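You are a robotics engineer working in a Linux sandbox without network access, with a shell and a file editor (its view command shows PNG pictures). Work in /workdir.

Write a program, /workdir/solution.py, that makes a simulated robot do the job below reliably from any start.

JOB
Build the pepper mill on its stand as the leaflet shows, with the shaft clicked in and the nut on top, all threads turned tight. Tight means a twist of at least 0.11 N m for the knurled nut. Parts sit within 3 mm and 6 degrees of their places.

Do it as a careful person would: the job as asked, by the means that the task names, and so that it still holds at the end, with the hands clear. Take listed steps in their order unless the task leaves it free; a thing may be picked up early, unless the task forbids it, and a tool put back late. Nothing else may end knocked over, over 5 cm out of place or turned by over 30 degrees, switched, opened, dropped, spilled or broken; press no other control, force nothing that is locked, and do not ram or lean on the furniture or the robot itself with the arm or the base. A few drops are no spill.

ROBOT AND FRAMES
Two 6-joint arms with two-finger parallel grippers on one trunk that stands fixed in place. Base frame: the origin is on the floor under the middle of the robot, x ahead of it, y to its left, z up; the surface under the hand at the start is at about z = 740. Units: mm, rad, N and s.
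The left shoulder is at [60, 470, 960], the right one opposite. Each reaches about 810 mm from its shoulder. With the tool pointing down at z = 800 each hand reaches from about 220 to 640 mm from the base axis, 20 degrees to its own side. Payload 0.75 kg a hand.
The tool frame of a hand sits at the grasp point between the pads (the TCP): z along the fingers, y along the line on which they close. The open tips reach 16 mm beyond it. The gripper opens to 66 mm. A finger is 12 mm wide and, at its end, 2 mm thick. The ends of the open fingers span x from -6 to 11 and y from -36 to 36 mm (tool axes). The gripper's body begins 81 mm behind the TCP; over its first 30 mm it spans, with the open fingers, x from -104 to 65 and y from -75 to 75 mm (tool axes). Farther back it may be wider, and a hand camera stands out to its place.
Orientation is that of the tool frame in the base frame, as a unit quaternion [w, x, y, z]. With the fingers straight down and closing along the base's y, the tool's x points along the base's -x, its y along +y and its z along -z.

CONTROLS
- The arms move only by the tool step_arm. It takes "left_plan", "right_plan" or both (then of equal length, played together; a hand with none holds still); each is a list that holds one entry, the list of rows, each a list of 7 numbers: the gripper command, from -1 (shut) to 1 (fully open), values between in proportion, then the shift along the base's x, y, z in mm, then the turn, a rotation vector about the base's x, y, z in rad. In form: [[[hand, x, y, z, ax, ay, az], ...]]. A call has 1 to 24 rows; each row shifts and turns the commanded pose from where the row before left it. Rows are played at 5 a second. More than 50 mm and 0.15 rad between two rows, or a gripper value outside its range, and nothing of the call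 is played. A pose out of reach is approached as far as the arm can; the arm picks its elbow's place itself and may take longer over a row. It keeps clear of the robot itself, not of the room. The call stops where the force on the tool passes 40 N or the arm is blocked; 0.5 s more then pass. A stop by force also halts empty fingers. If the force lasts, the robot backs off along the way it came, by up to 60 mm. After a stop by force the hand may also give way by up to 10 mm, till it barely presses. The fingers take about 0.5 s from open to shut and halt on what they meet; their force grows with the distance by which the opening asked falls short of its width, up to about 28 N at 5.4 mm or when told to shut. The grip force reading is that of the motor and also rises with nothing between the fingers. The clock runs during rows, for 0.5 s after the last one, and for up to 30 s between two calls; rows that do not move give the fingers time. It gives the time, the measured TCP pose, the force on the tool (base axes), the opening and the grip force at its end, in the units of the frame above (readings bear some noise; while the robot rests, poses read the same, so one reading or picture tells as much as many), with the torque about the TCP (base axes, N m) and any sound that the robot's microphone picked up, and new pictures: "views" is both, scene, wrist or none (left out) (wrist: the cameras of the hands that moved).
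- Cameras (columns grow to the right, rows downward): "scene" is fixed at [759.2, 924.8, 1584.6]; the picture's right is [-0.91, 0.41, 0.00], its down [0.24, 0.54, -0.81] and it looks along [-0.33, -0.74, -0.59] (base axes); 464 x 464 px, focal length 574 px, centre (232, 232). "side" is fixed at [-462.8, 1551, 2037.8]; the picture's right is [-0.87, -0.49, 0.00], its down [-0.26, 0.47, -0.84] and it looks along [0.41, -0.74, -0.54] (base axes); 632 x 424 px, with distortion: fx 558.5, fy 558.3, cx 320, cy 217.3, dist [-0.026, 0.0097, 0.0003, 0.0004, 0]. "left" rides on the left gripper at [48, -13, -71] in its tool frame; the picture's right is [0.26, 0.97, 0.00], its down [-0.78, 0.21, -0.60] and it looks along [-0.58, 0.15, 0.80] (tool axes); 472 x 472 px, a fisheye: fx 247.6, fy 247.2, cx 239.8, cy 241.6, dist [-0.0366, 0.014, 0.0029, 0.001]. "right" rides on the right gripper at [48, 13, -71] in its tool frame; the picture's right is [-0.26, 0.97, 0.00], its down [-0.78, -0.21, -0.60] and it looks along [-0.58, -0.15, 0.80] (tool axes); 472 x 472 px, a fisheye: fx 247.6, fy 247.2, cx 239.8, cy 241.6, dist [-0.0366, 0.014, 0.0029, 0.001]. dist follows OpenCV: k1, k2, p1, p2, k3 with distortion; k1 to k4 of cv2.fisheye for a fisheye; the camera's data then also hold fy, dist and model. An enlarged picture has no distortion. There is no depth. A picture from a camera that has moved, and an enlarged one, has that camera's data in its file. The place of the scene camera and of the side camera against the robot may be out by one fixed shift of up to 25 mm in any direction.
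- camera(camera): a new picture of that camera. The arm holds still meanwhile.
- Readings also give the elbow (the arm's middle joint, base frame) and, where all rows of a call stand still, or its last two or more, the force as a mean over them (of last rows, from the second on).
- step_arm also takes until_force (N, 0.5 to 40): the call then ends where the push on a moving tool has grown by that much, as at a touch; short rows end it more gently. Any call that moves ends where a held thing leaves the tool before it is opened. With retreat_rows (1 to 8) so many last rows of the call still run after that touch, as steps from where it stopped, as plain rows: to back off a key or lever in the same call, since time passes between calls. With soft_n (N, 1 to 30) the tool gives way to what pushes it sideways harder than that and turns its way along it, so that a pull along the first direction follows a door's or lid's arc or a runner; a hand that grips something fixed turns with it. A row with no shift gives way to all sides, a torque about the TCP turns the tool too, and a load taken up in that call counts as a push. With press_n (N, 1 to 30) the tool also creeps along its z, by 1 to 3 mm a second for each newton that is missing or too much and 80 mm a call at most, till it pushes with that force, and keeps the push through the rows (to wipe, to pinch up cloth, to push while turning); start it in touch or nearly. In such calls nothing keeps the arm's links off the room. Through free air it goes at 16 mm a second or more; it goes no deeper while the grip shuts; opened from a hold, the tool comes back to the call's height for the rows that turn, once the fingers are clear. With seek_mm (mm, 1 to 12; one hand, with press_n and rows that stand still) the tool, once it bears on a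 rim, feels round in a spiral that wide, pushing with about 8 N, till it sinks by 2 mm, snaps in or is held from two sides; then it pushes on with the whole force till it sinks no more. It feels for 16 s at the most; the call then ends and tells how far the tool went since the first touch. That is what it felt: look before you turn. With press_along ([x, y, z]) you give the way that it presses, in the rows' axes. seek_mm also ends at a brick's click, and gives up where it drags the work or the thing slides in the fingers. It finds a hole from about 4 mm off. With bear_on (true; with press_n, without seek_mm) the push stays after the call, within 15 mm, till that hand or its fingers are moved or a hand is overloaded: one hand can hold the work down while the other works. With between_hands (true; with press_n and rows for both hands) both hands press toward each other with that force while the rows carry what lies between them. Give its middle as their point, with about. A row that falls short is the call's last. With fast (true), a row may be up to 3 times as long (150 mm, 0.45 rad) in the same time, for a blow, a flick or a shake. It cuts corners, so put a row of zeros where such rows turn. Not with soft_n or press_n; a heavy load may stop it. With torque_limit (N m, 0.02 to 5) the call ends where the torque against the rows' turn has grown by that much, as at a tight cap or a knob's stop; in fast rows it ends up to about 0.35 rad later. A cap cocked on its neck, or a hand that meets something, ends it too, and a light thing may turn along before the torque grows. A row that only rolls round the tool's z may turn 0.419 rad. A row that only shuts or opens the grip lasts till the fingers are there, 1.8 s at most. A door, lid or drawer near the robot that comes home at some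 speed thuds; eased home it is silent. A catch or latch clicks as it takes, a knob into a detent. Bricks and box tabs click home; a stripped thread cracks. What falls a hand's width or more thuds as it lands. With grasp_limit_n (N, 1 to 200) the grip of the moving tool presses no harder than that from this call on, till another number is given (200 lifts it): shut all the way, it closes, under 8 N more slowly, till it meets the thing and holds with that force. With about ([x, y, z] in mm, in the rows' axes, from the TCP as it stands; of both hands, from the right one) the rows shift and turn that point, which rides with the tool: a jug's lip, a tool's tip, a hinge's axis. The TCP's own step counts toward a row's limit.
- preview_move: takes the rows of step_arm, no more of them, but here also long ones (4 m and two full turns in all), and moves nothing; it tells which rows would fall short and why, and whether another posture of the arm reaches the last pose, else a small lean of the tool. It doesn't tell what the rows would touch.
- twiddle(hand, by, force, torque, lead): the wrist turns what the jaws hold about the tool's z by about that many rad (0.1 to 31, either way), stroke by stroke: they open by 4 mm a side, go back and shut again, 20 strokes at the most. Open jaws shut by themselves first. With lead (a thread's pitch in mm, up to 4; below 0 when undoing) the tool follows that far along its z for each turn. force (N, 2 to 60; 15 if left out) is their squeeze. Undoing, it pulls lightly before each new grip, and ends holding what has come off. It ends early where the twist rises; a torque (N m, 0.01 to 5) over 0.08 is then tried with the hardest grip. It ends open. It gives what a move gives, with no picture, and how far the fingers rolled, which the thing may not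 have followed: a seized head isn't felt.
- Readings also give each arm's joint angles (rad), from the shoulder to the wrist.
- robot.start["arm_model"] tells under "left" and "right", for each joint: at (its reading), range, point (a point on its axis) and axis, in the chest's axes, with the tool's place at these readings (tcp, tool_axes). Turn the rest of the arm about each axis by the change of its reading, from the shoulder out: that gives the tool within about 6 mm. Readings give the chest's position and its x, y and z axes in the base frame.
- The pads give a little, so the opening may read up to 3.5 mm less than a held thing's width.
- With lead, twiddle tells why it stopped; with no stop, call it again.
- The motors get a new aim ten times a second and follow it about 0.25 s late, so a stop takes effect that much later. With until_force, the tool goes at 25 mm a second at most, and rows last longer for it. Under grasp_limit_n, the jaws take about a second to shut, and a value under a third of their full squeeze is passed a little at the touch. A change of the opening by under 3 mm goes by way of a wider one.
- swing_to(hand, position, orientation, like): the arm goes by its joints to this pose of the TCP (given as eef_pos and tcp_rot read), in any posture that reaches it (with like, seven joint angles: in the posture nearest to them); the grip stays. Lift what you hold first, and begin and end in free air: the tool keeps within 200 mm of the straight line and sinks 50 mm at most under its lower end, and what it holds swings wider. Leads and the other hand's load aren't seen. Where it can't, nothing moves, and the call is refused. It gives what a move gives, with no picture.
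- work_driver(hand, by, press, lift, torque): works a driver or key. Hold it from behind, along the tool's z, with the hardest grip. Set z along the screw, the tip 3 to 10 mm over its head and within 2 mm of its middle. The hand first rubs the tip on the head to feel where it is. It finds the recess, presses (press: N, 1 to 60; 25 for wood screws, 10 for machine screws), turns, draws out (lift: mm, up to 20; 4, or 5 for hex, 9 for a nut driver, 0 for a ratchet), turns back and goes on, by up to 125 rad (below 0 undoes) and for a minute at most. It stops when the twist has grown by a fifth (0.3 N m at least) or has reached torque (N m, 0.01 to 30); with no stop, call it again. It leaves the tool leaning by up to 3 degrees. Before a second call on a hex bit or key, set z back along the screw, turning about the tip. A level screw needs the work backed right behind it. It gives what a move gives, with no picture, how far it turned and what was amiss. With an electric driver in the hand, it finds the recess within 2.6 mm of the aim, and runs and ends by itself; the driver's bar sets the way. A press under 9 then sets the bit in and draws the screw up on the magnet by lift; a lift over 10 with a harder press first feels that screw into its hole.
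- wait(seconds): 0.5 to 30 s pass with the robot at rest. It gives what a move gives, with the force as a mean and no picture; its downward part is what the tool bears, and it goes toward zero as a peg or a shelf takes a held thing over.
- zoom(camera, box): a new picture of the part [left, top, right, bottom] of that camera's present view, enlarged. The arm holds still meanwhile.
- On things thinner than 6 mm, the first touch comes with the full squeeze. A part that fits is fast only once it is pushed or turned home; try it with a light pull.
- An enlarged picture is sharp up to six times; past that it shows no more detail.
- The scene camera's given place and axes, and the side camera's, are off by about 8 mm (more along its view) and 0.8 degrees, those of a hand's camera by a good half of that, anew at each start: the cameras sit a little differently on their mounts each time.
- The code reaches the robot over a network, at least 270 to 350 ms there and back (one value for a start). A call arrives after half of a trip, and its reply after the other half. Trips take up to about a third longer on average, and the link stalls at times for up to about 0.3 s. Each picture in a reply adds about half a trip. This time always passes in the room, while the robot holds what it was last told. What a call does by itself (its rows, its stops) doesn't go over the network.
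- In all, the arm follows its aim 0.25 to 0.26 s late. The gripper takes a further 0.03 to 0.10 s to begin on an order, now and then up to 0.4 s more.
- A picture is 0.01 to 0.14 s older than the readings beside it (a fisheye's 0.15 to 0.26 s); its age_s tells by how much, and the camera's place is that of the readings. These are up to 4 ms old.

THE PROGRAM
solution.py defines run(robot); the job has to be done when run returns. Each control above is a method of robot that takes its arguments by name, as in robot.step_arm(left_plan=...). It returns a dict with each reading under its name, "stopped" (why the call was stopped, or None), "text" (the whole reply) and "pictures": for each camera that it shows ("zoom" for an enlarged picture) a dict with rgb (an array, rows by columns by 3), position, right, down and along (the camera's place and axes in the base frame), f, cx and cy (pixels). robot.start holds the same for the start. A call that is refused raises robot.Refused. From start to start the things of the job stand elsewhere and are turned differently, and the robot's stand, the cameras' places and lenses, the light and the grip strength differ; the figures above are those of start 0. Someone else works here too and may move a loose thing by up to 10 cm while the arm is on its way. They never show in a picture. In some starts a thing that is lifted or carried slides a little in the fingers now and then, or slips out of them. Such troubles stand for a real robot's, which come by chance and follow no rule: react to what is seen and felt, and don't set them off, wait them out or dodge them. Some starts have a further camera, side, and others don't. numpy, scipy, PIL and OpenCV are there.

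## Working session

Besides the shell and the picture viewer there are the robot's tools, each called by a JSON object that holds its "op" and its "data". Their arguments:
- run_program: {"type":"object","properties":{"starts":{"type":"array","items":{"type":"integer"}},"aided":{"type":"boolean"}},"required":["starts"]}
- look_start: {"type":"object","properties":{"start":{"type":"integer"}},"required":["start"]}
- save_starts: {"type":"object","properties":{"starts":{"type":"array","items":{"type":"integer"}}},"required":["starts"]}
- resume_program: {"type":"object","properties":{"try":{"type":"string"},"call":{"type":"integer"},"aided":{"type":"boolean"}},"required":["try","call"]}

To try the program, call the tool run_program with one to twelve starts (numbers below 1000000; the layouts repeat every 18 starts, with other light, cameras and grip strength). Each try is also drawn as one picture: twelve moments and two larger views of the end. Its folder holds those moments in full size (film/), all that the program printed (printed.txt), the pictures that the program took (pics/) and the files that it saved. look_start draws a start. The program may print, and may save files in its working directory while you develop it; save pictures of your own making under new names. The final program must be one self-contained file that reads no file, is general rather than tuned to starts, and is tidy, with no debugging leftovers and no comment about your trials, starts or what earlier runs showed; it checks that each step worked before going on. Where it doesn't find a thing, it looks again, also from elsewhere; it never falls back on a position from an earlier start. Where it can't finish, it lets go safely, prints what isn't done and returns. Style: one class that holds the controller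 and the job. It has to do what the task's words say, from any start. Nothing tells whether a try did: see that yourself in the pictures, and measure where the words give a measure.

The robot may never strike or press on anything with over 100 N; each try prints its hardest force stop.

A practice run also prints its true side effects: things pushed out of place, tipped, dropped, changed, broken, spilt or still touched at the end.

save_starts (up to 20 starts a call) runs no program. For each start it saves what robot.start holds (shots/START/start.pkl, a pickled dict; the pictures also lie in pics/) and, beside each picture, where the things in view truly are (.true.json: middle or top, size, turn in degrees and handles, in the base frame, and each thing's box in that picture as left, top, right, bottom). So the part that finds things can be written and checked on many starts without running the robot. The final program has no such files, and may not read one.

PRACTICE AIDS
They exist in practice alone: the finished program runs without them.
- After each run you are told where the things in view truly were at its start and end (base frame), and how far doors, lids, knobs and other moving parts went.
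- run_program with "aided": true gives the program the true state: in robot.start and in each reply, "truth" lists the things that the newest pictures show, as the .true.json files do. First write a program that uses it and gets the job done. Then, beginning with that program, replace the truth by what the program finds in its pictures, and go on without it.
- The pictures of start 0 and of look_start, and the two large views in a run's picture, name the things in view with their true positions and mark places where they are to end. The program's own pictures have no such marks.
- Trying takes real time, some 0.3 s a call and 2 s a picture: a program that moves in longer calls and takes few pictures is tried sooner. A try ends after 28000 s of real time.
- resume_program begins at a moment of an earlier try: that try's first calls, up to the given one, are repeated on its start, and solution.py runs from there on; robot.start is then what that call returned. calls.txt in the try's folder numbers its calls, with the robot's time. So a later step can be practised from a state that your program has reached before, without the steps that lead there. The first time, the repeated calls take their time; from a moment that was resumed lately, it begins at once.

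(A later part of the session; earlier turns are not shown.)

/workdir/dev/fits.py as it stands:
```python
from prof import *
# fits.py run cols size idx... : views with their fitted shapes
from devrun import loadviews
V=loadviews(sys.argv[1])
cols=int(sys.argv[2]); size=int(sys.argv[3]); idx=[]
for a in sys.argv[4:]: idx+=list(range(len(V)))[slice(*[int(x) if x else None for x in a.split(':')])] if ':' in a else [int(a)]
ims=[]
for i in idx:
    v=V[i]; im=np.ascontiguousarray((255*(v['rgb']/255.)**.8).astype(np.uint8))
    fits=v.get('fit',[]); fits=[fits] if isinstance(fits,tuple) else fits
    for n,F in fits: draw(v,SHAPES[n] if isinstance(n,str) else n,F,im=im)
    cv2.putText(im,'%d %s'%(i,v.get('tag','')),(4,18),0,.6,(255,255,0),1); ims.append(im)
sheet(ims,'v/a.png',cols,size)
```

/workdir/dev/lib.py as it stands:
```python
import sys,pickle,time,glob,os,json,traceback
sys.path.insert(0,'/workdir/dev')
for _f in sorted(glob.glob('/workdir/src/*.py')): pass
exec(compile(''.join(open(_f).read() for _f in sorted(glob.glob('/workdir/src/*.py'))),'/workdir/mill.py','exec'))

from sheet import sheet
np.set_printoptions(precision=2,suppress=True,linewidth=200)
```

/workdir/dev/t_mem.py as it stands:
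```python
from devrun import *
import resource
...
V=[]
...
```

View /workdir/v/a.png

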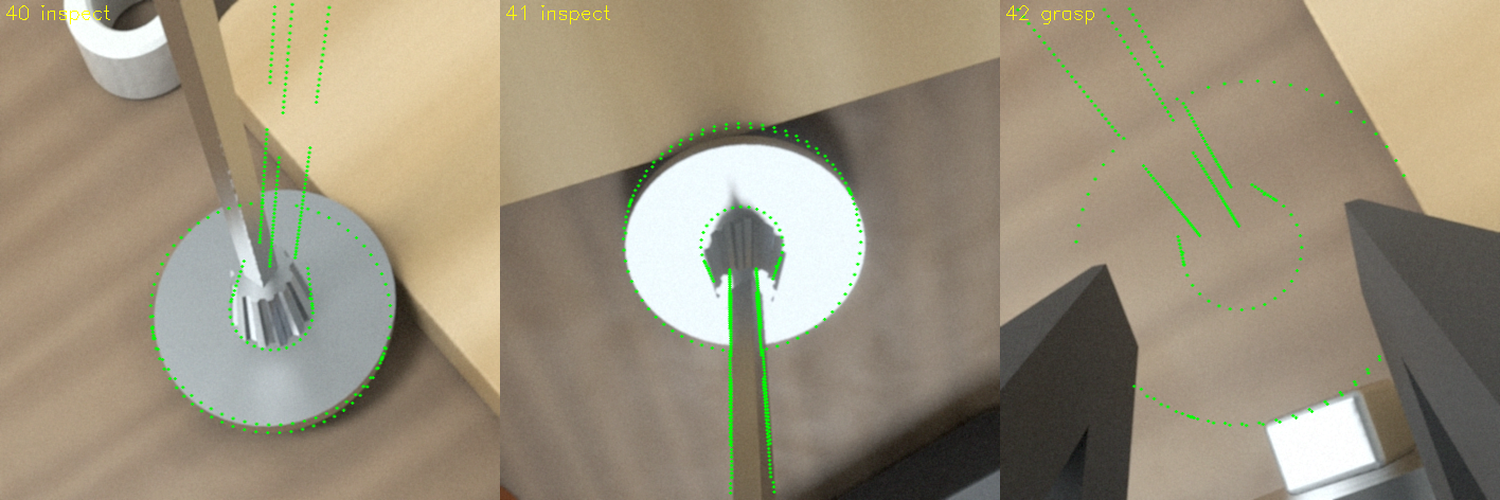

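```bash
cd /workdir && for r in 36 44 49 55 38 40 47; do echo == $r; W=200 dev/lg 029_start$r '(above|lower [0-9]+|stirred|press) shaft|sight|in hand shaft' | sed -E 's/F \[[^]]*\] //' | awk '/ring/{exit}{print}' | head -14; done
```

```text
== 36
[111 183s] in hand shaft e[6.2 6.1 1.6] lean 1.3/0 yaw 1.3 score 0.36 [-0.3 0.1 -0.4 -0.6 -0.2 -0.3] right v [41]
[117 193s] sight score 0.17 [1. -0.6 -1.6 0. 0. -0.2] right v [42, 43]
[118 193s] in hand shaft e[7.3 4.5 0.8] lean 0.9/1 yaw 0.3 score 0.34 [0. -0.1 0.1 -0.3 -0.1 -0.1] right v [44]
[124 203s] above shaft [0. -0.3 12.3 0.1 -0. -0.1] o 4.2 true [-1. 0. 11.] tilt 1 yaw 59.0
[125 205s] lower 4 shaft [-0.1 0.5 5.1 -0.2 0. 0.1] o 4.2 true [0. 2. 3.] tilt 1 yaw 59.0
[126 208s] press shaft [0.2 -0.4 1.5 -0.6 -0. 0.2] o 4.2 true [0. 0. 0.] tilt 0 yaw 60.0
[168 268s] sight score 0.23 [0.5 0.5 1.5 -0. 0. 0.4] right v [55, 56]
[207 329s] sight score 0.29 [0. 0.2 -0.4 -0. -0. 0.1] right v [64, 65]
[277 442s] sight score 0.24 [-0. -0. -0.5 -0. -0. 0.1] right v [78, 79]
[327 525s] sight score 0.26 [0.1 0.1 0.3 0. -0. 0.1] right v [87, 88]
[368 588s] sight score 0.22 [-0.2 -0. -0.2 -0. -0. 0.1] right v [96, 97]
[436 695s] sight score 0.24 [0. -0. 0.5 0. -0. 0.1] right v [110, 111]
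[511 820s] sight score 0.21 [-0.2 -0.2 -1.9 -0. -0. 0.2] right v [124, 125]
[550 879s] sight score 0.27 [0.2 0.1 2. 0. 0. -0.1] right v [133, 134]
== 44
[112 187s] in hand shaft e[5.6 -0.3 -0.3] lean 1.2/1 yaw 1.5 score 0.37 [1.4 0.5 0.1 -0.5 -0.9 -0.2] right v [39]
[118 194s] sight score 0.16 [0.7 -2.2 -0.8 0. 0. 0.1] right v [40, 41]
[119 194s] in hand shaft e[4.2 0.7 1.5] lean 0.7/1 yaw 1.0 score 0.37 [0.1 0. -0.1 -0.2 -0.1 0.] right v [42]
[125 204s] above shaft [0. -0.3 12.3 -0. -0.1 0.] o 4.4 true [1. -2. 12.] tilt 1 yaw 21.0
[126 206s] lower 4 shaft [0.2 0.3 5.1 -0. -0. -0.3] o 4.4 true [1. -1. 4.] tilt 1 yaw 21.0
[127 209s] press shaft [0.1 1.2 0.7 0.2 0. -0.] o 4.4 true [0. 0. 0.] tilt 0 yaw 22.0
[151 246s] sight score 0.20 [-1.1 -0.8 -0.1 0. -0. -0.] right v [47, 48]
[192 314s] sight score 0.22 [1.5 0.7 -1.3 0. -0. 0.2] right v [56, 57]
[235 384s] sight score 0.23 [-3.4 0.8 2.3 0. -0. 0.8] left v [65, 66]
[282 464s] sight score 0.26 [3.8 -1.6 -3. 0. 0. -0.] right v [74, 75]
[322 530s] sight score 0.25 [-2.6 1.2 0.8 -0. -0. -0.5] left v [83, 84]
[363 600s] sight score 0.20 [-0.2 -0.1 -0.3 0. -0. -0.4] left v [92, 93]
[401 659s] sight score 0.24 [-0. 0.1 0.3 -0. -0. 0.4] left v [101, 102]
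[444 726s] sight score 0.30 [2.8 -0.7 1.4 0. 0. -0.8] right v [110, 111]
== 49
[110 188s] in hand shaft e[4.3 3.7 5.5] lean 1.4/0 yaw -0.4 score 0.36 [0.5 0.6 -0.1 -0.4 -0.3 -0.4] right v [41]
[117 202s] sight score 0.16 [-0. -0.3 -1.3 0. 0. -0.2] right v [42, 43]
[118 202s] in hand shaft e[4.9 3.7 5.1] lean 0.4/1 yaw -0.1 score 0.35 [0.3 0.1 -0.1 0.1 -0.2 0.] right v [44]
[126 214s] above shaft [1.3 0.6 14.6 0.1 -0.3 -0.2] o 4.5 true [-2. -2. 13.] tilt 3 yaw -164.0
[127 217s] lower 4 shaft [3.6 0.7 11.3 0.3 -0.9 -0.1] o 4.5 true [-1. -1. 10.] tilt 3 yaw -164.0
[128 222s] stirred shaft [1.3 0.4 11.2 0.2 -0.5 -0.] o 4.5 true [-4. -2. 10.] tilt 3 yaw -164.0
[129 228s] stirred shaft [0.2 -0.3 3.4 -0.1 -0.3 -0.4] o 4.5 true [-2. -2. 2.] tilt 1 yaw -164.0
[130 230s] press shaft [3. 0.8 2.5 0.2 -0.9 -0.2] o 4.5 true [2. 0. 1.] tilt 1 yaw -163.0
[131 233s] press shaft [3.2 0.6 1.1 0.2 -0.9 -0.2] o 4.5 true [0. 0. 0.] tilt 0 yaw -163.0
[171 294s] sight score 0.23 [1.5 0.2 1.4 -0. -0. -0.2] right v [55, 56]
[209 355s] sight score 0.24 [0.3 -0.1 0.3 -0. 0. -0.5] right v [64, 65]
[282 475s] sight score 0.28 [0.2 0.4 3.4 0. 0. 0.4] right v [78, 79]
[324 547s] sight score 0.21 [-0.6 -0.2 -5.4 0. -0. -0.2] right v [87, 88]
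[395 664s] sight score 0.24 [-0.4 0.3 -1.1 -0. -0. -0.4] right v [101, 102]
== 55
[106 180s] in hand shaft e[-4. -0.1 -0.3] lean 0.8/0 yaw -0.1 score 0.33 [0.2 -0. -0.9 -0.4 0.2 -0.4] right v [39]
[111 187s] sight score 0.16 [0.7 -0.8 -0.5 0. 0. 0.1] right v [40, 41]
[112 187s] in hand shaft e[-3.4 1.4 -1.] lean 1.1/1 yaw -0.6 score 0.34 [-0.1 -0. -0.1 -0.1 -0.2 -0.3] right v [42]
[114 192s] above shaft [-0.3 -0.1 12.9 -0. -0.1 0.2] o 4.2 true [1. -2. 12.] tilt 1 yaw -82.0
[115 194s] lower 4 shaft [0.4 0.1 3.4 -0. -0. -0.] o 4.2 true [2. -1. 2.] tilt 1 yaw -83.0
[116 196s] press shaft [-0. 2.2 -0.1 0.4 -0.4 0.2] o 4.2 true [0. 0. 0.] tilt 0 yaw -83.0
[140 234s] sight score 0.23 [-0.1 -0.4 -0.2 -0. -0. -0.2] right v [47, 48]
[206 342s] sight score 0.26 [0. 0. 0.2 0. -0. -0.3] right v [61, 62]
[250 415s] sight score 0.18 [1.1 -0.4 0.4 0. 0. 0.1] left v [70, 71]
[295 507s] sight score 0.24 [0. 0.4 1.5 -0. 0. 0.4] left v [79, 80]
[347 599s] sight score 0.23 [-1.2 -0.1 -2.5 0. 0. -0.2] right v [88, 89]
[391 680s] sight score 0.18 [0.8 0.5 2. -0. 0. -0.2] left v [97, 98]
[440 760s] sight score 0.23 [0.3 -0.2 0.1 -0. 0. 0.3] left v [106, 107]
[480 825s] sight score 0.27 [-0.6 0.1 -1.8 0. -0. 0.4] right v [115, 116]
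== 38
[123 207s] in hand shaft e[-3.4 -0. 4.] lean 1.7/1 yaw -1.5 score 0.33 [2.4 0.3 -0.1 -0.2 -3.4 -0.5] right v [43]
[130 217s] sight score 0.16 [-0.7 -0.6 -1.9 -0. 0. 0.1] right v [44, 45]
[131 217s] in hand shaft e[2.3 -1.1 3.7] lean 1.2/1 yaw -0.5 score 0.33 [-1.4 0. 3.6 0.1 -1.1 0.3] right v [46]
[136 226s] above shaft [0.1 -0.2 12.8 0.1 0.1 -0.2] o 4.3 true [-2. -3. 11.] tilt 2 yaw 101.0
[137 228s] lower 4 shaft [1.8 2.3 11. 0.3 -0.6 0.3] o 4.3 true [-2. -1. 10.] tilt 3 yaw 101.0
[138 234s] stirred shaft [1.4 2.4 11.3 0.5 -0.5 0.1] o 4.3 true [0. -1. 10.] tilt 2 yaw 101.0
[139 239s] stirred shaft [0.9 0.2 5.6 0.2 -0.1 -0.2] o 4.3 true [2. -3. 4.] tilt 2 yaw 101.0
[140 241s] press shaft [2.5 1.9 2.3 0.4 -0.9 0.2] o 4.3 true [3. 0. 1.] tilt 1 yaw 101.0
[141 244s] press shaft [2.1 1.9 0.8 0.4 -0.8 0.1] o 4.3 true [0. 0. 0.] tilt 0 yaw 101.0
[167 280s] sight score 0.27 [0.8 1.9 0.7 -0. -0. -0.3] right v [51, 52]
[208 343s] sight score 0.31 [-0. -0.5 0.5 -0. -0. -0.4] right v [60, 61]
[250 419s] sight score 0.21 [-0. -0.3 -0.8 -0. 0. -0.1] left v [69, 70]
[288 486s] sight score 0.20 [-0.7 0.4 0.4 -0. -0. 0.1] left v [78, 79]
[326 548s] sight score 0.26 [0.2 -0.7 1. -0. 0. -0.2] left v [87, 88]
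== 40
[115 189s] in hand shaft e[-1.2 0.5 -0.2] lean 1.9/1 yaw 1.4 score 0.34 [-0.6 0.8 -1. -0.5 0.4 -0.1] right v [39]
[120 194s] sight score 0.16 [-1.9 -2.1 1.5 0. 0. -0.3] right v [40, 41]
[121 194s] in hand shaft e[-2.5 0.6 0.] lean 0.5/1 yaw 0.9 score 0.28 [-0. 0.1 0. -0.2 -0. 0.] right v [42]
[129 206s] above shaft [-0.9 -1. 9.6 -0.3 0.5 -0.1] o 4.1 true [-1. -1. 11.] tilt 1 yaw 108.0
[130 208s] lower 4 shaft [0.6 1.4 8.4 0.3 -0.3 0.2] o 4.1 true [0. 0. 10.] tilt 1 yaw 109.0
[131 214s] stirred shaft [1.4 1.1 8.6 -0. -0.2 -0.] o 4.1 true [1. 1. 10.] tilt 1 yaw 108.0
[132 219s] stirred shaft [1.1 -0.2 4.2 -0.3 -0.2 -0.1] o 4.1 true [1. 1. 5.] tilt 0 yaw 109.0
[133 221s] press shaft [1.3 0. -0.5 0.1 -0.3 -0.4] o 4.1 true [1. 0. 1.] tilt 0 yaw 109.0
[134 223s] press shaft [1.5 0.3 -2.1 0.2 -0.3 -0.3] o 4.1 true [1. 0. 0.] tilt 0 yaw 109.0
[160 266s] sight score 0.22 [1.8 -0.7 -1.3 0. 0. 0.4] right v [47, 48]
[203 334s] sight score 0.26 [-0.2 0. 0.3 0. -0. 0.4] right v [56, 57]
[252 408s] sight score 0.29 [0.5 1.8 0.2 0. -0. 0.1] left v [65, 66]
[295 481s] sight score 0.25 [0.1 -0.2 -0.7 0. -0. -0.1] left v [74, 75]
[338 553s] sight score 0.23 [-0. -0.1 -0.1 0. 0. -0.1] left v [83, 84]
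== 47
[145 266s] in hand shaft e[1.6 1.5 0.3] lean 98.4/97 score 0.34 [-0.1 0.2 0.1 -0.2 -0.9 -0.5] right v [50]
[149 274s] in hand shaft e[-0.9 3.3 2.7] lean 0.6/2 yaw -0.4 score 0.31 [0.4 0. -0.4 0.1 -0.3 -0.2] right v [51]
[181 321s] in hand shaft e[0.3 2.9 2.8] lean 1.1/1 yaw 1.2 score 0.30 [-0.4 0.2 -0.4 -0.4 0.2 -0.2] right v [55]
[187 330s] sight score 0.16 [-0.8 1.1 -2.7 -0. -0. -0.] right v [56, 57]
[188 330s] in hand shaft e[1.7 2.9 2.7] lean 0.5/1 yaw 0.8 score 0.33 [-0. -0.1 0.2 -0.1 -0.2 -0.] right v [58]
[195 341s] above shaft [0.4 -0.2 13. -0. -0.1 -0.1] o 4.2 true [1. -2. 12.] tilt 1 yaw 28.0
[196 343s] lower 4 shaft [2.2 1.9 11.3 0.3 -0.7 0.3] o 4.2 true [1. 0. 10.] tilt 2 yaw 29.0
[197 349s] stirred shaft [2.3 2.8 11.3 0.4 -0.5 0.] o 4.2 true [2. 1. 10.] tilt 2 yaw 29.0
[198 355s] stirred shaft [2.8 2.6 11.2 0.3 -0.5 -0.1] o 4.2 true [2. 1. 10.] tilt 2 yaw 29.0
[199 360s] stirred shaft [2.8 2.3 9.5 0.7 -0.5 -0.4] o 4.2 true [9. 4. 8.] tilt 6 yaw 30.0
[204 366s] sight score 0.16 [0.3 -0.2 -0.2 -0. -0. 0.] right v [59, 60]
[205 366s] in hand shaft e[-5.7 -2.8 0.4] lean 2.4/7 yaw -1.1 score 0.12 [-4.1 1.3 -0.8 -0.3 -2.3 -0.4] right v [61]
[205 366s] in hand shaft e[3.6 3.5 2.1] lean 8.4/7 yaw -1.1 score 0.32 [0.8 -0. 0.4 -0.1 -8.4 -0.2] right v [62]
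[213 378s] above shaft [-1.4 0.2 11. -0. 0.3 0.2] o 4.2 true [-2. -2. 9.] tilt 2 yaw 30.0
```

```bash
cd /workdir; for r in 36 44 49 55 38 40 47; do echo == $r; W=200 dev/lg 029_start$r '(above|lower [0-9]+|stirred|press) (foot|band|waist|window|shoulder)|TROUBLE' | sed -E 's/F \[[^]]*\] //; s/yaw.*//; s/ [0-9]+s\]/]/' > /tmp/x; grep -B2 -A1 stirred /tmp/x | head -24; done
```

```text
== 36
[445] lower 8 window [-0.8 0. 7.3 0. -0. 0.3] o 49.8 true [0. 1. 8.5] tilt 2 
[446] lower 0 window [1.4 1.2 4. 0.6 -0.8 0.1] o 49.8 true [2. 2. 4.5] tilt 2 
[447] stirred window [2.3 1. 3.8 0.4 -0.7 -0.3] o 49.8 true [2. 2. 4.5] tilt 2 
[448] stirred window [0.5 0.8 -1.3 0.4 -0.3 -0.2] o 49.8 true [1. 1. -0.5] tilt 0 
[514] above shoulder [0.4 -0.9 88.3 -0.1 -0.1 -0.2] o 53.8 true [1. 0. 87.] tilt 1 
== 44
[330] lower 8 waist [-0.9 1. 4.3 0.3 0. -0.1] o 45.2 true [-2. 1. 5.] tilt 0 
[331] lower 0 waist [1.5 -3.1 4. -0.7 -1. -0.3] o 45.2 true [0. -2. 5.] tilt 3 
[332] stirred waist [0.2 -1.2 -1. -0.3 -0.2 0.1] o 45.2 true [-1. -1. 0.] tilt 0 
[366] above window [0.4 0.2 113.3 0. 0.2 -0.1] o 50.2 true [0. 0. 113.5] tilt 1 
== 49
[289] lower 20 foot [-2.9 1.2 18. 0. 0.4 0.4] o 54.2 true [-2. 1. 23.5] tilt 1 
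[292] lower 8 foot [1.2 0.7 11.2 0.1 -0.4 0.1] o 54.2 true [2. 0. 16.5] tilt 1 
[293] stirred foot [1.6 -0.7 9.4 0.2 -0.2 -0.] o 54.2 true [2. -1. 14.5] tilt 1 
[294] lower 0 foot [0.5 1.6 -2.6 0.2 -0.2 0.] o 54.0 true [1. 1. 2.5] tilt 2 
== 55
[255] lower 20 foot [-0.8 -0.5 19.7 0. 0. 0.4] o 53.6 true [2. -2. 19.5] tilt 1 
[263] lower 8 foot [1.5 -2. 14.6 -0.6 -0.3 0.2] o 53.6 true [4. -3. 14.5] tilt 1 
[264] stirred foot [-2.4 -0.9 7.2 -0.1 0.2 0.] o 53.6 true [0. -2. 7.5] tilt 4 
[265] lower 0 foot [-1. -2.8 2.8 -0.6 -0.2 -0.1] o 53.6 true [1. -4. 3.5] tilt 8 
[266] stirred foot [-1.2 -3.5 2.6 -0.6 -0.1 -0.1] o 53.2 true [1. -4. 3.5] tilt 9 
[267] stirred foot [-1.2 -1.5 0.5 -0.2 -0.3 0.1] o 53.2 true [1. -2. 1.5] tilt 3 
[299] above band [-0.3 -0.2 171.3 0.1 0.1 0.2] o 51.3 true [0. -1. 172.5] tilt 1 
--
[307] lower 8 band [-0.1 2.2 4.6 0.6 0.1 0.2] o 51.3 true [2. 2. 5.5] tilt 1 
[308] lower 0 band [0.9 -1.8 4.3 -0.7 -0.2 0.2] o 51.3 true [3. -2. 5.5] tilt 3 
[309] stirred band [0.6 -1.2 4.1 -0.6 -0.1 -0.3] o 51.3 true [3. -1. 5.5] tilt 1 
[310] stirred band [0.2 -0.5 -0.7 -0.4 -0.1 -0.1] o 50.9 true [1. 0. 0.5] tilt 1 
[350] above waist [0.6 -0.1 158.2 -0.4 0.1 0.] o 44.5 true [1. -1. 159.] tilt 1 
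--
[353] lower 8 waist [-0.7 -0.3 7.4 0.3 0.1 0.5] o 44.5 true [0. -2. 8.] tilt 0 
[354] lower 0 waist [1.5 2.4 3.9 1.4 -0.2 0.2] o 44.5 true [2. 1. 5.] tilt 1 
[355] stirred waist [2.7 3. 3.8 1.2 -0.8 0.1] o 44.5 true [3. 1. 4.] tilt 2 
[356] stirred waist [1.6 1.1 -0.1 0.8 -0.2 -0.1] o 44.5 true [2. -1. 0.] tilt 1 
[396] above window [0.2 0.7 112.3 0.3 0.1 0.] o 50.5 true [0. 0. 112.5] tilt 1 
--
[405] lower 8 window [-0.4 -0.3 4.1 -0. -0. -0.1] o 50.5 true [1. -1. 4.5] tilt 1 
[406] lower 0 window [0.8 -2. 3.6 -0.9 -0.6 -0.2] o 50.5 true [2. -2. 4.5] tilt 2 
[407] stirred window [-0.6 -1.6 -0.4 -0.6 0.1 0.2] o 50.5 true [1. -2. 0.5] tilt 1 
[442] above shoulder [0.1 -1. 91.4 0.4 0.2 -0.1] o 53.2 true [0. -1. 91.] tilt 1 
== 38
[254] lower 20 foot [-1.7 1.2 18.8 -0.2 -0.1 0.1] o 53.1 true [-2. 2. 20.5] tilt 1 
[257] lower 8 foot [0.9 -2.6 13.4 -0.7 -0.4 -0.2] o 53.1 true [1. -2. 15.5] tilt 0 
[258] stirred foot [1.1 -0.5 9.9 -0.1 -0.1 0.2] o 53.1 true [1. 0. 12.5] tilt 1 
[259] lower 0 foot [0.5 -0.5 -1.9 -0.3 -0.1 0.1] o 53.1 true [1. 1. 0.5] tilt 1 
--
[333] lower 8 waist [-1.6 1. 2.7 0.3 0.3 0.] o 45.2 true [-2. 1. 6.] tilt 1 
[334] lower 0 waist [3. -1.7 1.6 -0.4 -0.7 0.3] o 45.2 true [2. -1. 5.] tilt 1 
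[335] stirred waist [1.4 0.2 -3.4 -0.3 -0.3 0.3] o 45.2 true [1. 1. 0.] tilt 0 
[370] above window [0.4 -0.5 113.7 -0.1 -0.2 0.1] o 50.2 true [0. 0. 115.5] tilt 0 
== 40
[256] lower 20 foot [-1.1 -0.2 19.4 0. -0.1 -0.] o 53.8 true [-1. 0. 21.5] tilt 0 
[264] lower 8 foot [0.3 -0.4 11.5 0.2 -0.2 -0.1] o 53.8 true [0. 0. 13.5] tilt 0 
[265] stirred foot [-0.4 -1.1 6.8 -0.2 -0.1 0.1] o 53.8 true [-1. -1. 8.5] tilt 0 
[266] lower 0 foot [0.1 -0.2 -1. -0.1 -0.4 0.1] o 53.8 true [0. 0. 1.5] tilt 0 
--
[303] lower 8 band [-0.3 1.1 4.9 0.4 0. 0.2] o 52.2 true [-1. 1. 6.5] tilt 1 
[304] lower 0 band [1.7 -1.1 3.6 -0.5 -0.9 -0.] o 52.2 true [1. -1. 5.5] tilt 0 
[305] stirred band [0.9 -2.3 -1.7 -0.2 -0.2 -0.1] o 52.2 true [1. -2. 0.5] tilt 0 
[341] above waist [-0. -0.1 157.6 0.2 -0.1 -0.] o 45.1 true [-1. 0. 159.] tilt 0 
--
[350] lower 8 waist [-2.2 3. 3.9 0.6 0.4 -0.1] o 45.1 true [-2. 3. 5.] tilt 1 
[351] lower 0 waist [1.5 -1.4 3.9 -0.2 -0.2 0.] o 45.1 true [1. -1. 6.] tilt 0 
[352] stirred waist [0.9 -2. 3.3 -0.7 -0.6 -0.1] o 45.1 true [0. -2. 5.] tilt 1 
[353] stirred waist [-0.4 -0.3 -1.4 -0. -0. 0.1] o 45.1 true [-1. 0. 0.] tilt 0 
[389] above window [0.5 0.2 113.6 -0.1 0.1 0.3] o 50.1 true [0. 0. 112.5] tilt 0 
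== 47
[353] lower 8 foot [-0.8 0.1 7.8 -0.2 0. -0.3] o 53.1 true [-1. 0. 7.5] tilt 3 
[354] lower 0 foot [0.9 -1.9 1.5 -0.6 -0.4 -0.1] o 53.2 true [1. -1. 1.5] tilt 3 
[355] stirred foot [1. -1.7 0.4 -0.2 -0.2 0.6] o 53.1 true [1. -2. 0.5] tilt 0 
[386] above band [-0.4 0.7 173.3 0.2 0.3 -0.1] o 50.7 true [2. 2. 172.5] tilt 19 
--
[418] lower 8 band [-1.2 0.9 9.9 0.1 0.1 -0.] o 51.4 true [-1. 2. 7.5] tilt 6 
[419] lower 0 band [3.3 -2.3 4.5 -0.6 -0.5 0.] o 51.1 true [3. -1. 2.5] tilt 5 
[420] stirred band [1.1 -2.3 4.5 -0.6 -0.8 -0.3] o 51.1 true [1. -1. 2.5] tilt 5 
[421] stirred band [3.6 -2.3 4.6 -0.8 -0.9 -0.1] o 51.1 true [3. 0. 2.5] tilt 6 
[422] stirred band [3.7 -1.9 4.7 -0.8 -0.8 -0.1] o 51.0 true [3. 1. 2.5] tilt 5 
[432] above band [-0.3 0.2 170.7 0.4 0.1 -0.2] o 51.0 true [1. 1. 171.5] tilt 2 
--
[468] lower 8 band [-0.3 -0.7 9.2 -0.2 0.1 0.] o 50.6 true [-2. 1. 12.5] tilt 17 
[469] lower 0 band [-0. -1.8 2.5 -0.6 0.2 0.2] o 50.5 true [-2. 0. 6.5] tilt 16 
[470] stirred band [0.2 -2.8 2.5 -0.7 0. -0.1] o 50.5 true [-2. -1. 6.5] tilt 16 
[471] stirred band [0.2 -2.7 2.3 -0.6 0.1 0.2] o 50.4 true [-2. -1. 6.5] tilt 16 
[472] stirred band [-0.2 -2.5 1.9 -0.6 0.4 0.2] o 50.4 true [-3. 0. 6.5] tilt 16 
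[492] lower 20 band [0.8 0.1 18.9 0.1 -0.1 0.2] o 51.4 true [-2. 0. 17.5] tilt 6 
[500] lower 8 band [-0.5 -0. 8.6 0.2 0.3 -0.] o 51.4 true [-3. -1. 7.5] tilt 6 
[501] lower 0 band [1.4 -1.8 4.2 -0.3 -0.3 -0.1] o 51.3 true [-2. -2. 2.5] tilt 7 
[502] stirred band [2.4 -3. 4. -0.6 -0.8 0.] o 51.3 true [-1. -4. 2.5] tilt 7 
[503] stirred band [2.2 -2.7 3.5 -0.9 -0.6 0.] o 51.1 true [-1. -3. 2.5] tilt 6 
[504] stirred band [2.6 -2.2 3.8 -0.7 -0.6 -0.] o 51.1 true [-1. -3. 2.5] tilt 6 
[517] above band [0.3 0.2 175. 0.2 0.2 -0.1] o 51.1 true [1. 1. 175.5] tilt 1 
```

```bash
cd /workdir && W=200 dev/lg 029_start47 | awk '/put_foot/{p=1} p{print} /put_band/{exit}' | sed -E 's/F \[[^]]*\] //; s/yaw.*//; s/ [0-9]+s\]/]/; s/M \[[^]]*\] //' | grep -vE "stirred" | cut -c1-150 | head -60
```

```text
[363] CHECKPOINT put_foot real 1540 cpu 180
[368] inspect band e[3.7 -0.2 2.2] lean 12.3/13 score 0.52 0.19 left v [92, 93]
[368] plan band 4.200156400266218 left [-3.36 5.03 17.58] lean 46 True
[372] grasp band e[1.9 -0.3 2.2] lean 12.3/13 score 0.38 [-1.8 -0.1 -0. 0.2 0. -0.] left v [94]
[374] at grip left [599.9 298.1 767.1] [-0.2 0.6 0.8 0.1 0. -0.1] o 66.0 0.1
[375] shut left [600.5 297.7 766.5] [0.4 0.2 0.2 0.1 -0.1 -0.1] o 52.8 32.9
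[377] in hand band e[2. -0.8 2.1] lean 12.3/13 score 0.38 [-0.1 2.1 -0.1 0.3 0.3 0.3] left v [95]
[377] CHECKPOINT held_band real 1577 cpu 183
[379] REFUSED swing_to swing_to was refused: it found no way there; nothing moved [399. 45. 1113.] [0.65 0.41 0. 1.02 0.74 1.39 1.9] [0.56 0.61 1.23 -
[384] sight score 0.26 [-0. -0. -0.1 0. -0. 0.] left v [96, 97]
[385] in hand band e[-1.7 0.7 4.2] lean 3.3/9 score 0.21 [-2.1 2.3 -0.7 1.3 -1.8 1.3] left v [98]
[385] in hand band e[-2. -0.9 2.4] lean 14.6/9 score 0.15 [-3.6 2. 0.5 -0.2 15.1 -0.1] left v [99]
[386] above band [-0.4 0.7 173.3 0.2 0.3 -0.1] o 50.7 true [2. 2. 172.5] tilt 19 
[387] lower 20 band [-0.4 0.2 17.9 0.1 0.3 -0.4] o 50.7 true [1. 1. 16.5] tilt 19 
[388] STOPPED step_arm stopped in row 6 (left hand): the held thing left the tool; the commanded pose is now the measured one
[388] step_arm ['stopped in row 6 (left hand): the held thing left the tool; the commanded pose is now the measured one']
[389] lower 8 band [-4.3 -5.4 13.4 -0.7 0.5 -0.4] o 3.9 true [4. 12. 4.5] tilt 1 
[389] TROUBLE the band is not in the fingers
[392] step_arm ['heard: pop']
[398] seat band e[0.9 1.2 3.9] lean 8.9/13 score 0.18 [2.3 9.3 4.8 -8.9 1.7 13.] left v [100, 101]
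[403] seat band e[1.9 -0.1 1.2] lean 9.8/13 score 0.19 [2.8 8. 2.1 -8.9 4.5 13.3] left v [102, 103]
[407] grasp band e[0.7 -0.4 0.9] lean 10.8/13 score 0.27 [-1.1 -0.5 -0.3 -1.3 -0.8 0.2] left v [104]
[410] at grip left [442.1 35.9 821.1] [-0.2 -0.1 -0.5 0. 0.2 0.1] o 65.6 0.1
[411] shut left [443.1 34.2 821.9] [0.8 -1.8 0.2 0. -0.2 -0.1] o 53.6 33.0
[412] step_arm ['heard: snap']
[412] lower 20 band [-0.4 0.1 18.6 0. -0. -0.3] o 51.4 true [-1. 2. 16.5] tilt 6 
[418] lower 8 band [-1.2 0.9 9.9 0.1 0.1 -0.] o 51.4 true [-1. 2. 7.5] tilt 6 
[419] lower 0 band [3.3 -2.3 4.5 -0.6 -0.5 0.] o 51.1 true [3. -1. 2.5] tilt 5 
[428] sight score 0.26 [-0.1 -0. 0.7 -0. -0. 0.1] left v [105, 106]
[429] in hand band e[-0.9 -0.1 1.3] lean 4.7/7 score 0.35 [-3.2 0.1 0.9 -3.1 -1. -3.3] left v [107]
[432] above band [-0.3 0.2 170.7 0.4 0.1 -0.2] o 51.0 true [1. 1. 171.5] tilt 2 
[433] lower 20 band [0.1 1.4 20. 0.4 0.2 0.2] o 51.0 true [0. 1. 21.5] tilt 2 
[436] step_arm ['heard: pop']
[437] step_arm ['heard: snap']
[441] lower 8 band [1.6 -0.9 17.4 -0.3 -0.2 0.3] o 5.8 true [1. 10. 1.5] tilt 15 
[441] TROUBLE the band is not in the fingers
[450] seat band e[-2. -5.1 -1.2] lean 4.1/15 score 0.13 [-0.9 4.9 -2.1 2.2 -3.2 0.] left v [108, 109]
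[455] seat band e[2.5 -0.3 1.1] lean 16.2/15 score 0.17 [1. 7.6 0.5 -9.9 13.2 4.7] left v [110, 111]
[459] grasp band e[1.8 -1.2 1.3] lean 16.1/15 score 0.17 [-0.6 -0.9 0.2 -0.2 -0.3 0.1] left v [112]
[461] at grip left [442.1 35.7 821.4] [-0.1 0.6 0.2 0.1 -0.2 -0.] o 65.2 0.0
[462] shut left [442. 34.5 821.7] [-0.2 -0.6 0.5 -0. 0. 0.2] o 50.7 33.1
[463] lower 20 band [-1.7 -0.1 16.5 0.3 0.5 0.1] o 50.6 true [-4. 2. 19.5] tilt 16 
[468] lower 8 band [-0.3 -0.7 9.2 -0.2 0.1 0.] o 50.6 true [-2. 1. 12.5] tilt 17 
[469] lower 0 band [-0. -1.8 2.5 -0.6 0.2 0.2] o 50.5 true [-2. 0. 6.5] tilt 16 
[482] seat band e[1.9 -0.5 1.5] lean 7.5/7 score 0.30 [-0.4 -0.1 1.6 -1. -7.2 -0.] left v [113, 114]
[486] grasp band e[2.2 -0.7 1.7] lean 7.6/7 score 0.35 [0.3 -0.2 0.2 0.1 -0.1 0.] left v [115]
[490] at grip left [431.1 20.1 822.1] [-0. 0.2 -0.8 -0. 0.2 0.1] o 65.5 0.1
[491] shut left [431.7 18.9 823.6] [0.6 -1. 0.7 -0.3 -0.1 -0.2] o 53.7 33.7
[492] lower 20 band [0.8 0.1 18.9 0.1 -0.1 0.2] o 51.4 true [-2. 0. 17.5] tilt 6 
[500] lower 8 band [-0.5 -0. 8.6 0.2 0.3 -0.] o 51.4 true [-3. -1. 7.5] tilt 6 
[501] lower 0 band [1.4 -1.8 4.2 -0.3 -0.3 -0.1] o 51.3 true [-2. -2. 2.5] tilt 7 
[508] REFUSED swing_to swing_to was refused: it found no way there; nothing moved [410. 52. 1008.] [0.87 0.43 0. 1.17 0.01 1.21 -0.08] [1.09 0.52 1.12
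[510] REFUSED swing_to swing_to was refused: it found no way there; nothing moved [399. 47. 1060.] [0.65 0.4 0. 1.22 0.77 1.26 1.77] [0.87 0.48 1.17 0
[515] sight score 0.26 [-0.1 0.3 -0.6 0. -0. -0.] left v [116, 117]
[516] in hand band e[-1. 0.5 0.7] lean 6.1/7 score 0.33 [-2.7 3.5 0.8 3.7 -1.8 3.9] left v [118]
[517] above band [0.3 0.2 175. 0.2 0.2 -0.1] o 51.1 true [1. 1. 175.5] tilt 1 
[518] lower 20 band [0.2 1.3 17.3 0.1 0.1 0.3] o 51.1 true [0. 2. 17.5] tilt 1 
[522] lower 8 band [0.8 -1. 11. -0.3 -0.3 0.4] o 51.1 true [1. -1. 11.5] tilt 2 
[524] lower 0 band [-0.8 -1.6 0.2 -0.4 0.2 0.5] o 51.1 true [-1. -1. 0.5] tilt 1 
[533] seat band e[2.2 0.4 2.5] lean 2.6/0 score 0.27 [0.4 -1.2 1.1 0.2 2.9 12.9] left v [119, 120]
```

```bash
cd /workdir && W=260 dev/lg 029_start40 | awk '/put_bush/{p=1} p{print}' | sed -E 's/F \[[^]]*\] //; s/ [0-9]+s\]/]/; s/M \[[^]]*\] //' | head -16; grep -h -B3 -A3 -i "left the tool\|blocked" runs/029_start40/log.txt | cut -c1-200 | head -20
```

```text
[490] CHECKPOINT put_bush real 1794 cpu 151
[496] inspect plate e[-3.5 0.2 -1.6] lean 0.1/0 yaw 0.1 score 1.06 0.36 right v [115, 116]
[496] plan plate 4.812115127690462 right [-4.15 -4.15 20.92] lean 42 True
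[501] grasp plate e[-2.6 0.2 -0.8] lean 0.3/0 yaw 0.1 score 0.34 [0.9 -0. 0.8 0.1 0. 0.] right v [117]
[503] at grip right [499.5 -104.1 761.] [-0.1 -0.2 0.9 -0.1 0.1 0.2] o 41.9 0.1
[504] shut right [500.7 -103.2 761.7] [1.1 0.7 1.6 0.2 -0.3 0.2] o 11.5 33.1
[506] in hand plate e[-2.6 -0.1 -1.5] lean 1.1/0 yaw 0.9 score 0.30 [-0.5 1.3 -0.1 0.3 -0.8 0.5] right v [118]
[506] CHECKPOINT held_plate real 1831 cpu 155
[508] swing_to ['heard: snap']
[509] REFUSED swing_to swing_to was refused: it found no way there; nothing moved [499. -12. 1048.] [0.71 0.5 0. 1.12 0.43 0.77 2.53] [-0.04 -0.39 1.82 0. 1.7 -0.04] [0.76 0.58 1.36 -0.25 0.64 0.39]
[513] sight score 0.19 [0.5 0.1 0.1 -0. -0. -0.4] right v [119, 120]
[514] in hand plate e[38.3 -34.6 212.6] lean 0.3/124 score 0.05 [3.5 1.5 1.3 0.3 0.4 0.3] right v [121]
[514] in hand plate e[33.6 -34.7 210.3] lean 13.7/124 score 0.07 [-2. -2.8 -0.8 0.1 13.9 0.1] right v [122]
[514] TROUBLE the plate is not seen in the fingers
[515] STOPPED swing_to stopped (right hand): the held thing left the tool; the commanded pose is now the measured one
[515] swing_to ['stopped (right hand): the held thing left the tool; the commanded pose is now the measured one']
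[514 836s] in hand plate e[ 38.3 -34.6 212.6] lean 0.3/124 score 0.05 [3.5 1.5 1.3 0.3 0.4 0.3] right v [121]
[514 836s] in hand plate e[ 33.6 -34.7 210.3] lean 13.7/124 score 0.07 [-2.  -2.8 -0.8  0.1 13.9  0.1] right v [122]
[514 836s] TROUBLE the plate is not seen in the fingers
[515 839s] STOPPED swing_to stopped (right hand): the held thing left the tool; the commanded pose is now the measured one
[515 839s] swing_to ['stopped (right hand): the held thing left the tool; the commanded pose is now the measured one']
[551 889s] everywhere plate [(array([ 473., -652.]), np.float64(0.35)), (array([ 458., -624.]), np.float64(0.23)), (array([ 376., -582.]), np.float64(0.53)), (array([ 413., -675.]), np.float64(0.65)),
[557 907s] inspect plate e[ -67.9 -740.7  -17.9] lean 27.3/124 score -0.24 0.11 right v [135, 136]
[561 912s] inspect plate e[ -64.8 -693.2  -18.7] lean 83.4/124 score -0.10 0.17 right v [137, 138]
--
[737 1202s] grasp plate e[ -37.8 -786.9  -15.3] lean 55.7/124 score 0.07 [ 3.7 -4.   0.  -0.  -0.   0. ] right v [208]
[737 1202s] TROUBLE the plate is no longer there
[742 1210s] inspect plate e[ -44.1 -792.   -24.8] lean 56.6/124 score -0.07 0.12 right v [209, 210]
[743 1213s] STOPPED swing_to stopped (right hand): the arm was blocked; the commanded pose is now the measured one
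[743 1213s] swing_to ['stops so far: 1', 'stopped (right hand): the arm was blocked; the commanded pose is now the measured one']
[744 1214s] swing_to ['stops so far: 1']
[744 1214s] TROUBLE the arm was stopped on its way
[745 1218s] swing_to ['stops so far: 1']
```

```bash
cd /workdir && W=330 dev/lg 029_start43 | sed 's/np.float64//g; s/array//g' | head -14; python3 dev/fits.py 029_start43 4 380 26 27 28 29 30 31 13 14
```

```text
[85 111s] CHECKPOINT ready real 838 cpu 197
[85 111s] [('stand', (0.97), (5.0)), ('shaft', (0.68), (477.0)), ('ring', (1.03), (5.0)), ('spring', (1.0), (7.0)), ('foot', (0.75), (9.0)), ('band', (0.76), (9.0)), ('waist', (0.87), (5.0))
[91 150s] inspect stand e[-1.4 3.4 2.9] lean 0.1/0 yaw 0.2 score 1.02 0.39 left v [34, 35]
[97 160s] inspect shaft e[446.2 165.8 22.1] lean 90.4/108 score 0.51 0.26 left v [36, 37]
[102 170s] inspect foot e[-8.4 4.2 3.2] lean 0.4/0 score 0.87 0.31 left v [38, 39]
[106 176s] inspect band e[-5. 4.1 2.1] lean 0.2/0 score 0.97 0.35 left v [40, 41]
[114 190s] inspect shaft e[441.5 340.9 24.2] lean 89.9/108 score 0.32 0.21 left v [42, 43]
[114 190s] plan shaft inf left [2.58 -0. 52.97] lean 46 False
[114 190s] TROUBLE no grip on the shaft is within reach
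[120 229s] inspect shaft e[447.8 168.6 15.2] lean 90.4/108 score 0.59 0.24 left v [44, 45]
[120 229s] plan shaft inf left [2.58 -0. 52.97] lean 46 False
[120 229s] TROUBLE no grip on the shaft is within reach
[125 266s] inspect shaft e[442.7 343.9 20.4] lean 93.9/108 score 0.20 0.16 left v [46, 47]
[129 273s] nearby shaft [(([715., 52.]), (0.78)), (([715., 84.]), (0.71)), (([753., 138.]), (0.3))]
```

View /workdir/v/a.png

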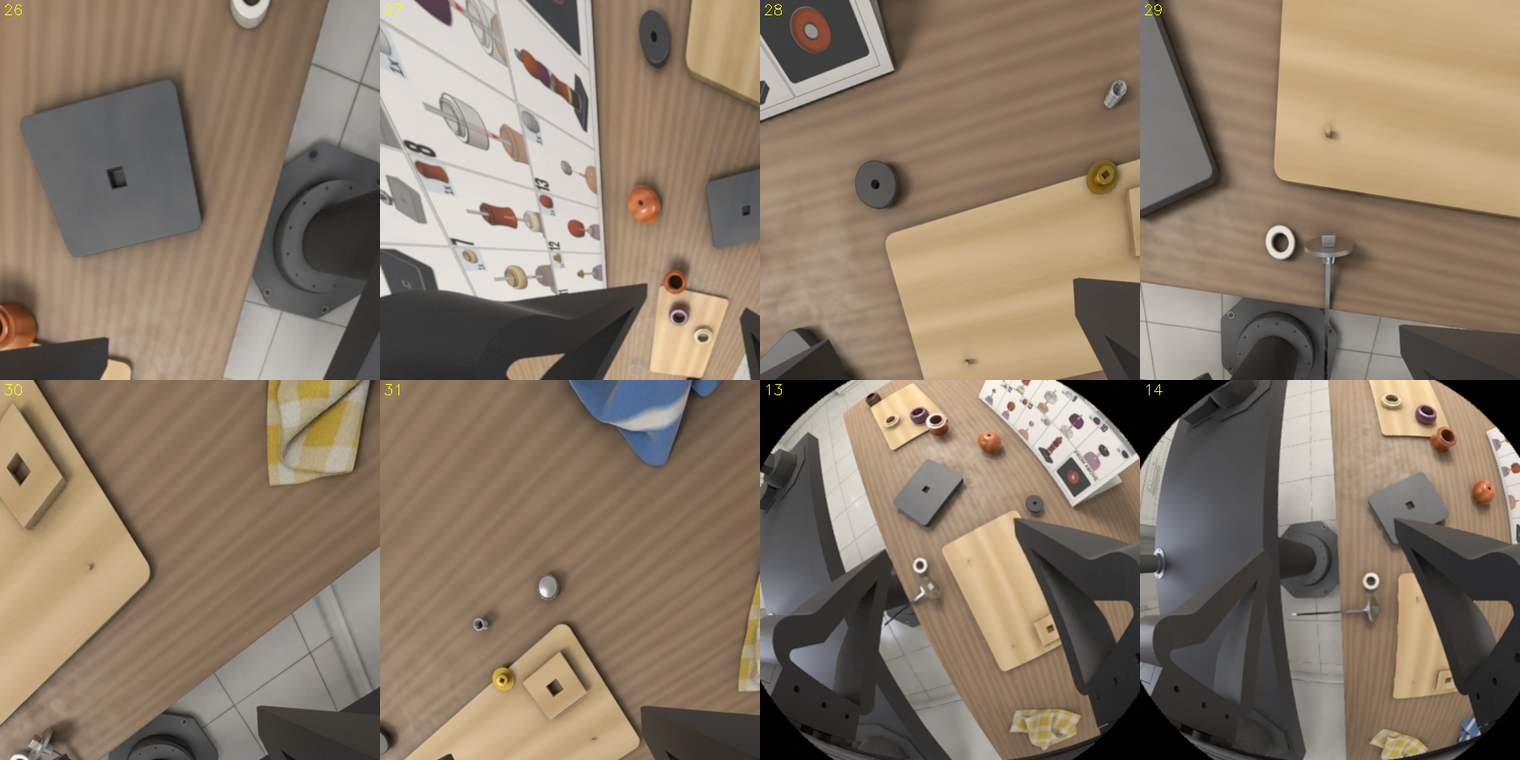

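```bash
cd /workdir && cat dev/t_mem.py; cat dev/prof.py | head -30; for d in runs/0*; do [ -f $d/views.pkl ] && echo -n "$(basename $d):$(du -m $d/views.pkl | cut -f1) "; done; df -h /workdir | tail -1
```

```text
from devrun import *
import resource
mem('start')
V=[]
with open('runs/021_start16/views.pkl','rb') as f:
    for k in range(34): V.append(pickle.load(f))
mem('loaded'); tour,views=V[:22],V[22:]
for v in tour: v['free']=free_pixels(v)
tr=feature_tracks(tour); mem('tracks'); adjust_arms(tour,tr); mem('ba')
g=table_map(V); mem('map'); sp=list(likely_spots(views,g))+g.middles; mem('spots'); s=identify(SEARCH_ORDER,sp,V,[]); mem('id'); print({n:round(x.score,2) for n,x in share_out(s).items()})
import sys; sys.path.insert(0,'/workdir/dev')
from lib import *
def draw(v,shape,frame,k=1,color=(0,255,0),im=None):
    if im is None: im=cv2.resize((255*(v['rgb']/255.)**.75).astype(np.uint8),None,fx=k,fy=k,interpolation=cv2.INTER_CUBIC)
    P,px,n=visible_edges(shape,frame,v)
    for p in (px+.5)*k-.5: cv2.circle(im,tuple(np.round(p*8).astype(int).tolist()),7,color,-1,cv2.LINE_AA,3)
    return im
G={
'foot':[16.7,0,27.5,0,28,4,28.1,14,28.2,25,27.4,32,25.7,35,23.5,36,20.3,36,20.3,40,19.3,41,16.7,41],
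'band':[16.5,5,21,5,21,0,25,0,26.8,3,27.5,7,26.8,11,25,14,20.5,14,20.5,18.2,19.7,19,16.5,19],
'waist':[16.5,5,21,5,21,0,26.5,0,24.3,10,23.3,22.5,24.3,35,26.5,45,20.5,45,20.5,49.2,19.7,50,16.5,50],
'window':[16.5,5,21,5,21,0,27,0,27,24,20.5,24,20.5,29,16.5,29],
'shoulder':[16.5,5,21,5,21,0,26.5,0,27.7,5,28,10,27,18,25,25,23,29,21.5,30,16.5,30],
'head':[4,5,14,5,14,0,21,0,25.5,7,27.7,14,28,20,26.3,28,22.5,35,17,41,10,44.7,4,46],
'bush':[4,0,16.2,0,16.2,9,19.5,9,19.5,15.5,19,16,4,16],
'plate':[3,0,13,0,13,3,6.5,3,6.5,12,3,12],
'nut':[2.5,0,11,0,11,12,9,15.5,5,17.3,0,18,0,10,2.5,10],
'ring':[9,0,15,0,16,1,16,13,15,14,10,14,9,13],
'spring':[4.4,0,6,0,6,22,4.4,22],
}
IDX={'foot':[0,1,2,3],'shoulder':[4,5,6,7,8],'window':[9,10,11,12,13],'head':[14],'waist':[19,20,21,22],'nut':[23,24,25,26],'band':[28,29,31],'plate':[36,37,38],'bush':[39,40,41],'spring':[49,50,51,52],'ring':[53,54,55,56]}
def mk(n,o): return solid(o,clear=n=='window',plain=(5,) if n=='plate' else ())
def small(v,k):
    w=dict(v); w.pop('slopes',0); w.pop('maps',0); w['rgb']=cv2.resize(v['rgb'],None,fx=1/k,fy=1/k,interpolation=cv2.INTER_AREA)
    for key in('f','fy','cx','cy'):
        if key in w: w[key]=v[key]/k
    return w
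def start(n,sh,views):
    c=np.array(views[0]['truth'][views[0]['name']]['centre']); best=(-1,)
    g=np.arange(-12,12.1,1); S=np.array([(x,y,z) for x in g for y in g for z in(-2,0,2)])
021_start0:182 021_start16:102 021_start8:261 021_start9:87 022_start16:3 023_start16:0 024_start16:0 025_start16:0 026_start16:0 027_start16:0 028_start16:12 029_start36:117 029_start38:105 029_start40:353 029_start41:123 029_start42:163 029_start43:70 029_start44:119 029_start47:165 029_start49:123 029_start55:107 /dev/vda        252G  7.1G   75G   9% /
```

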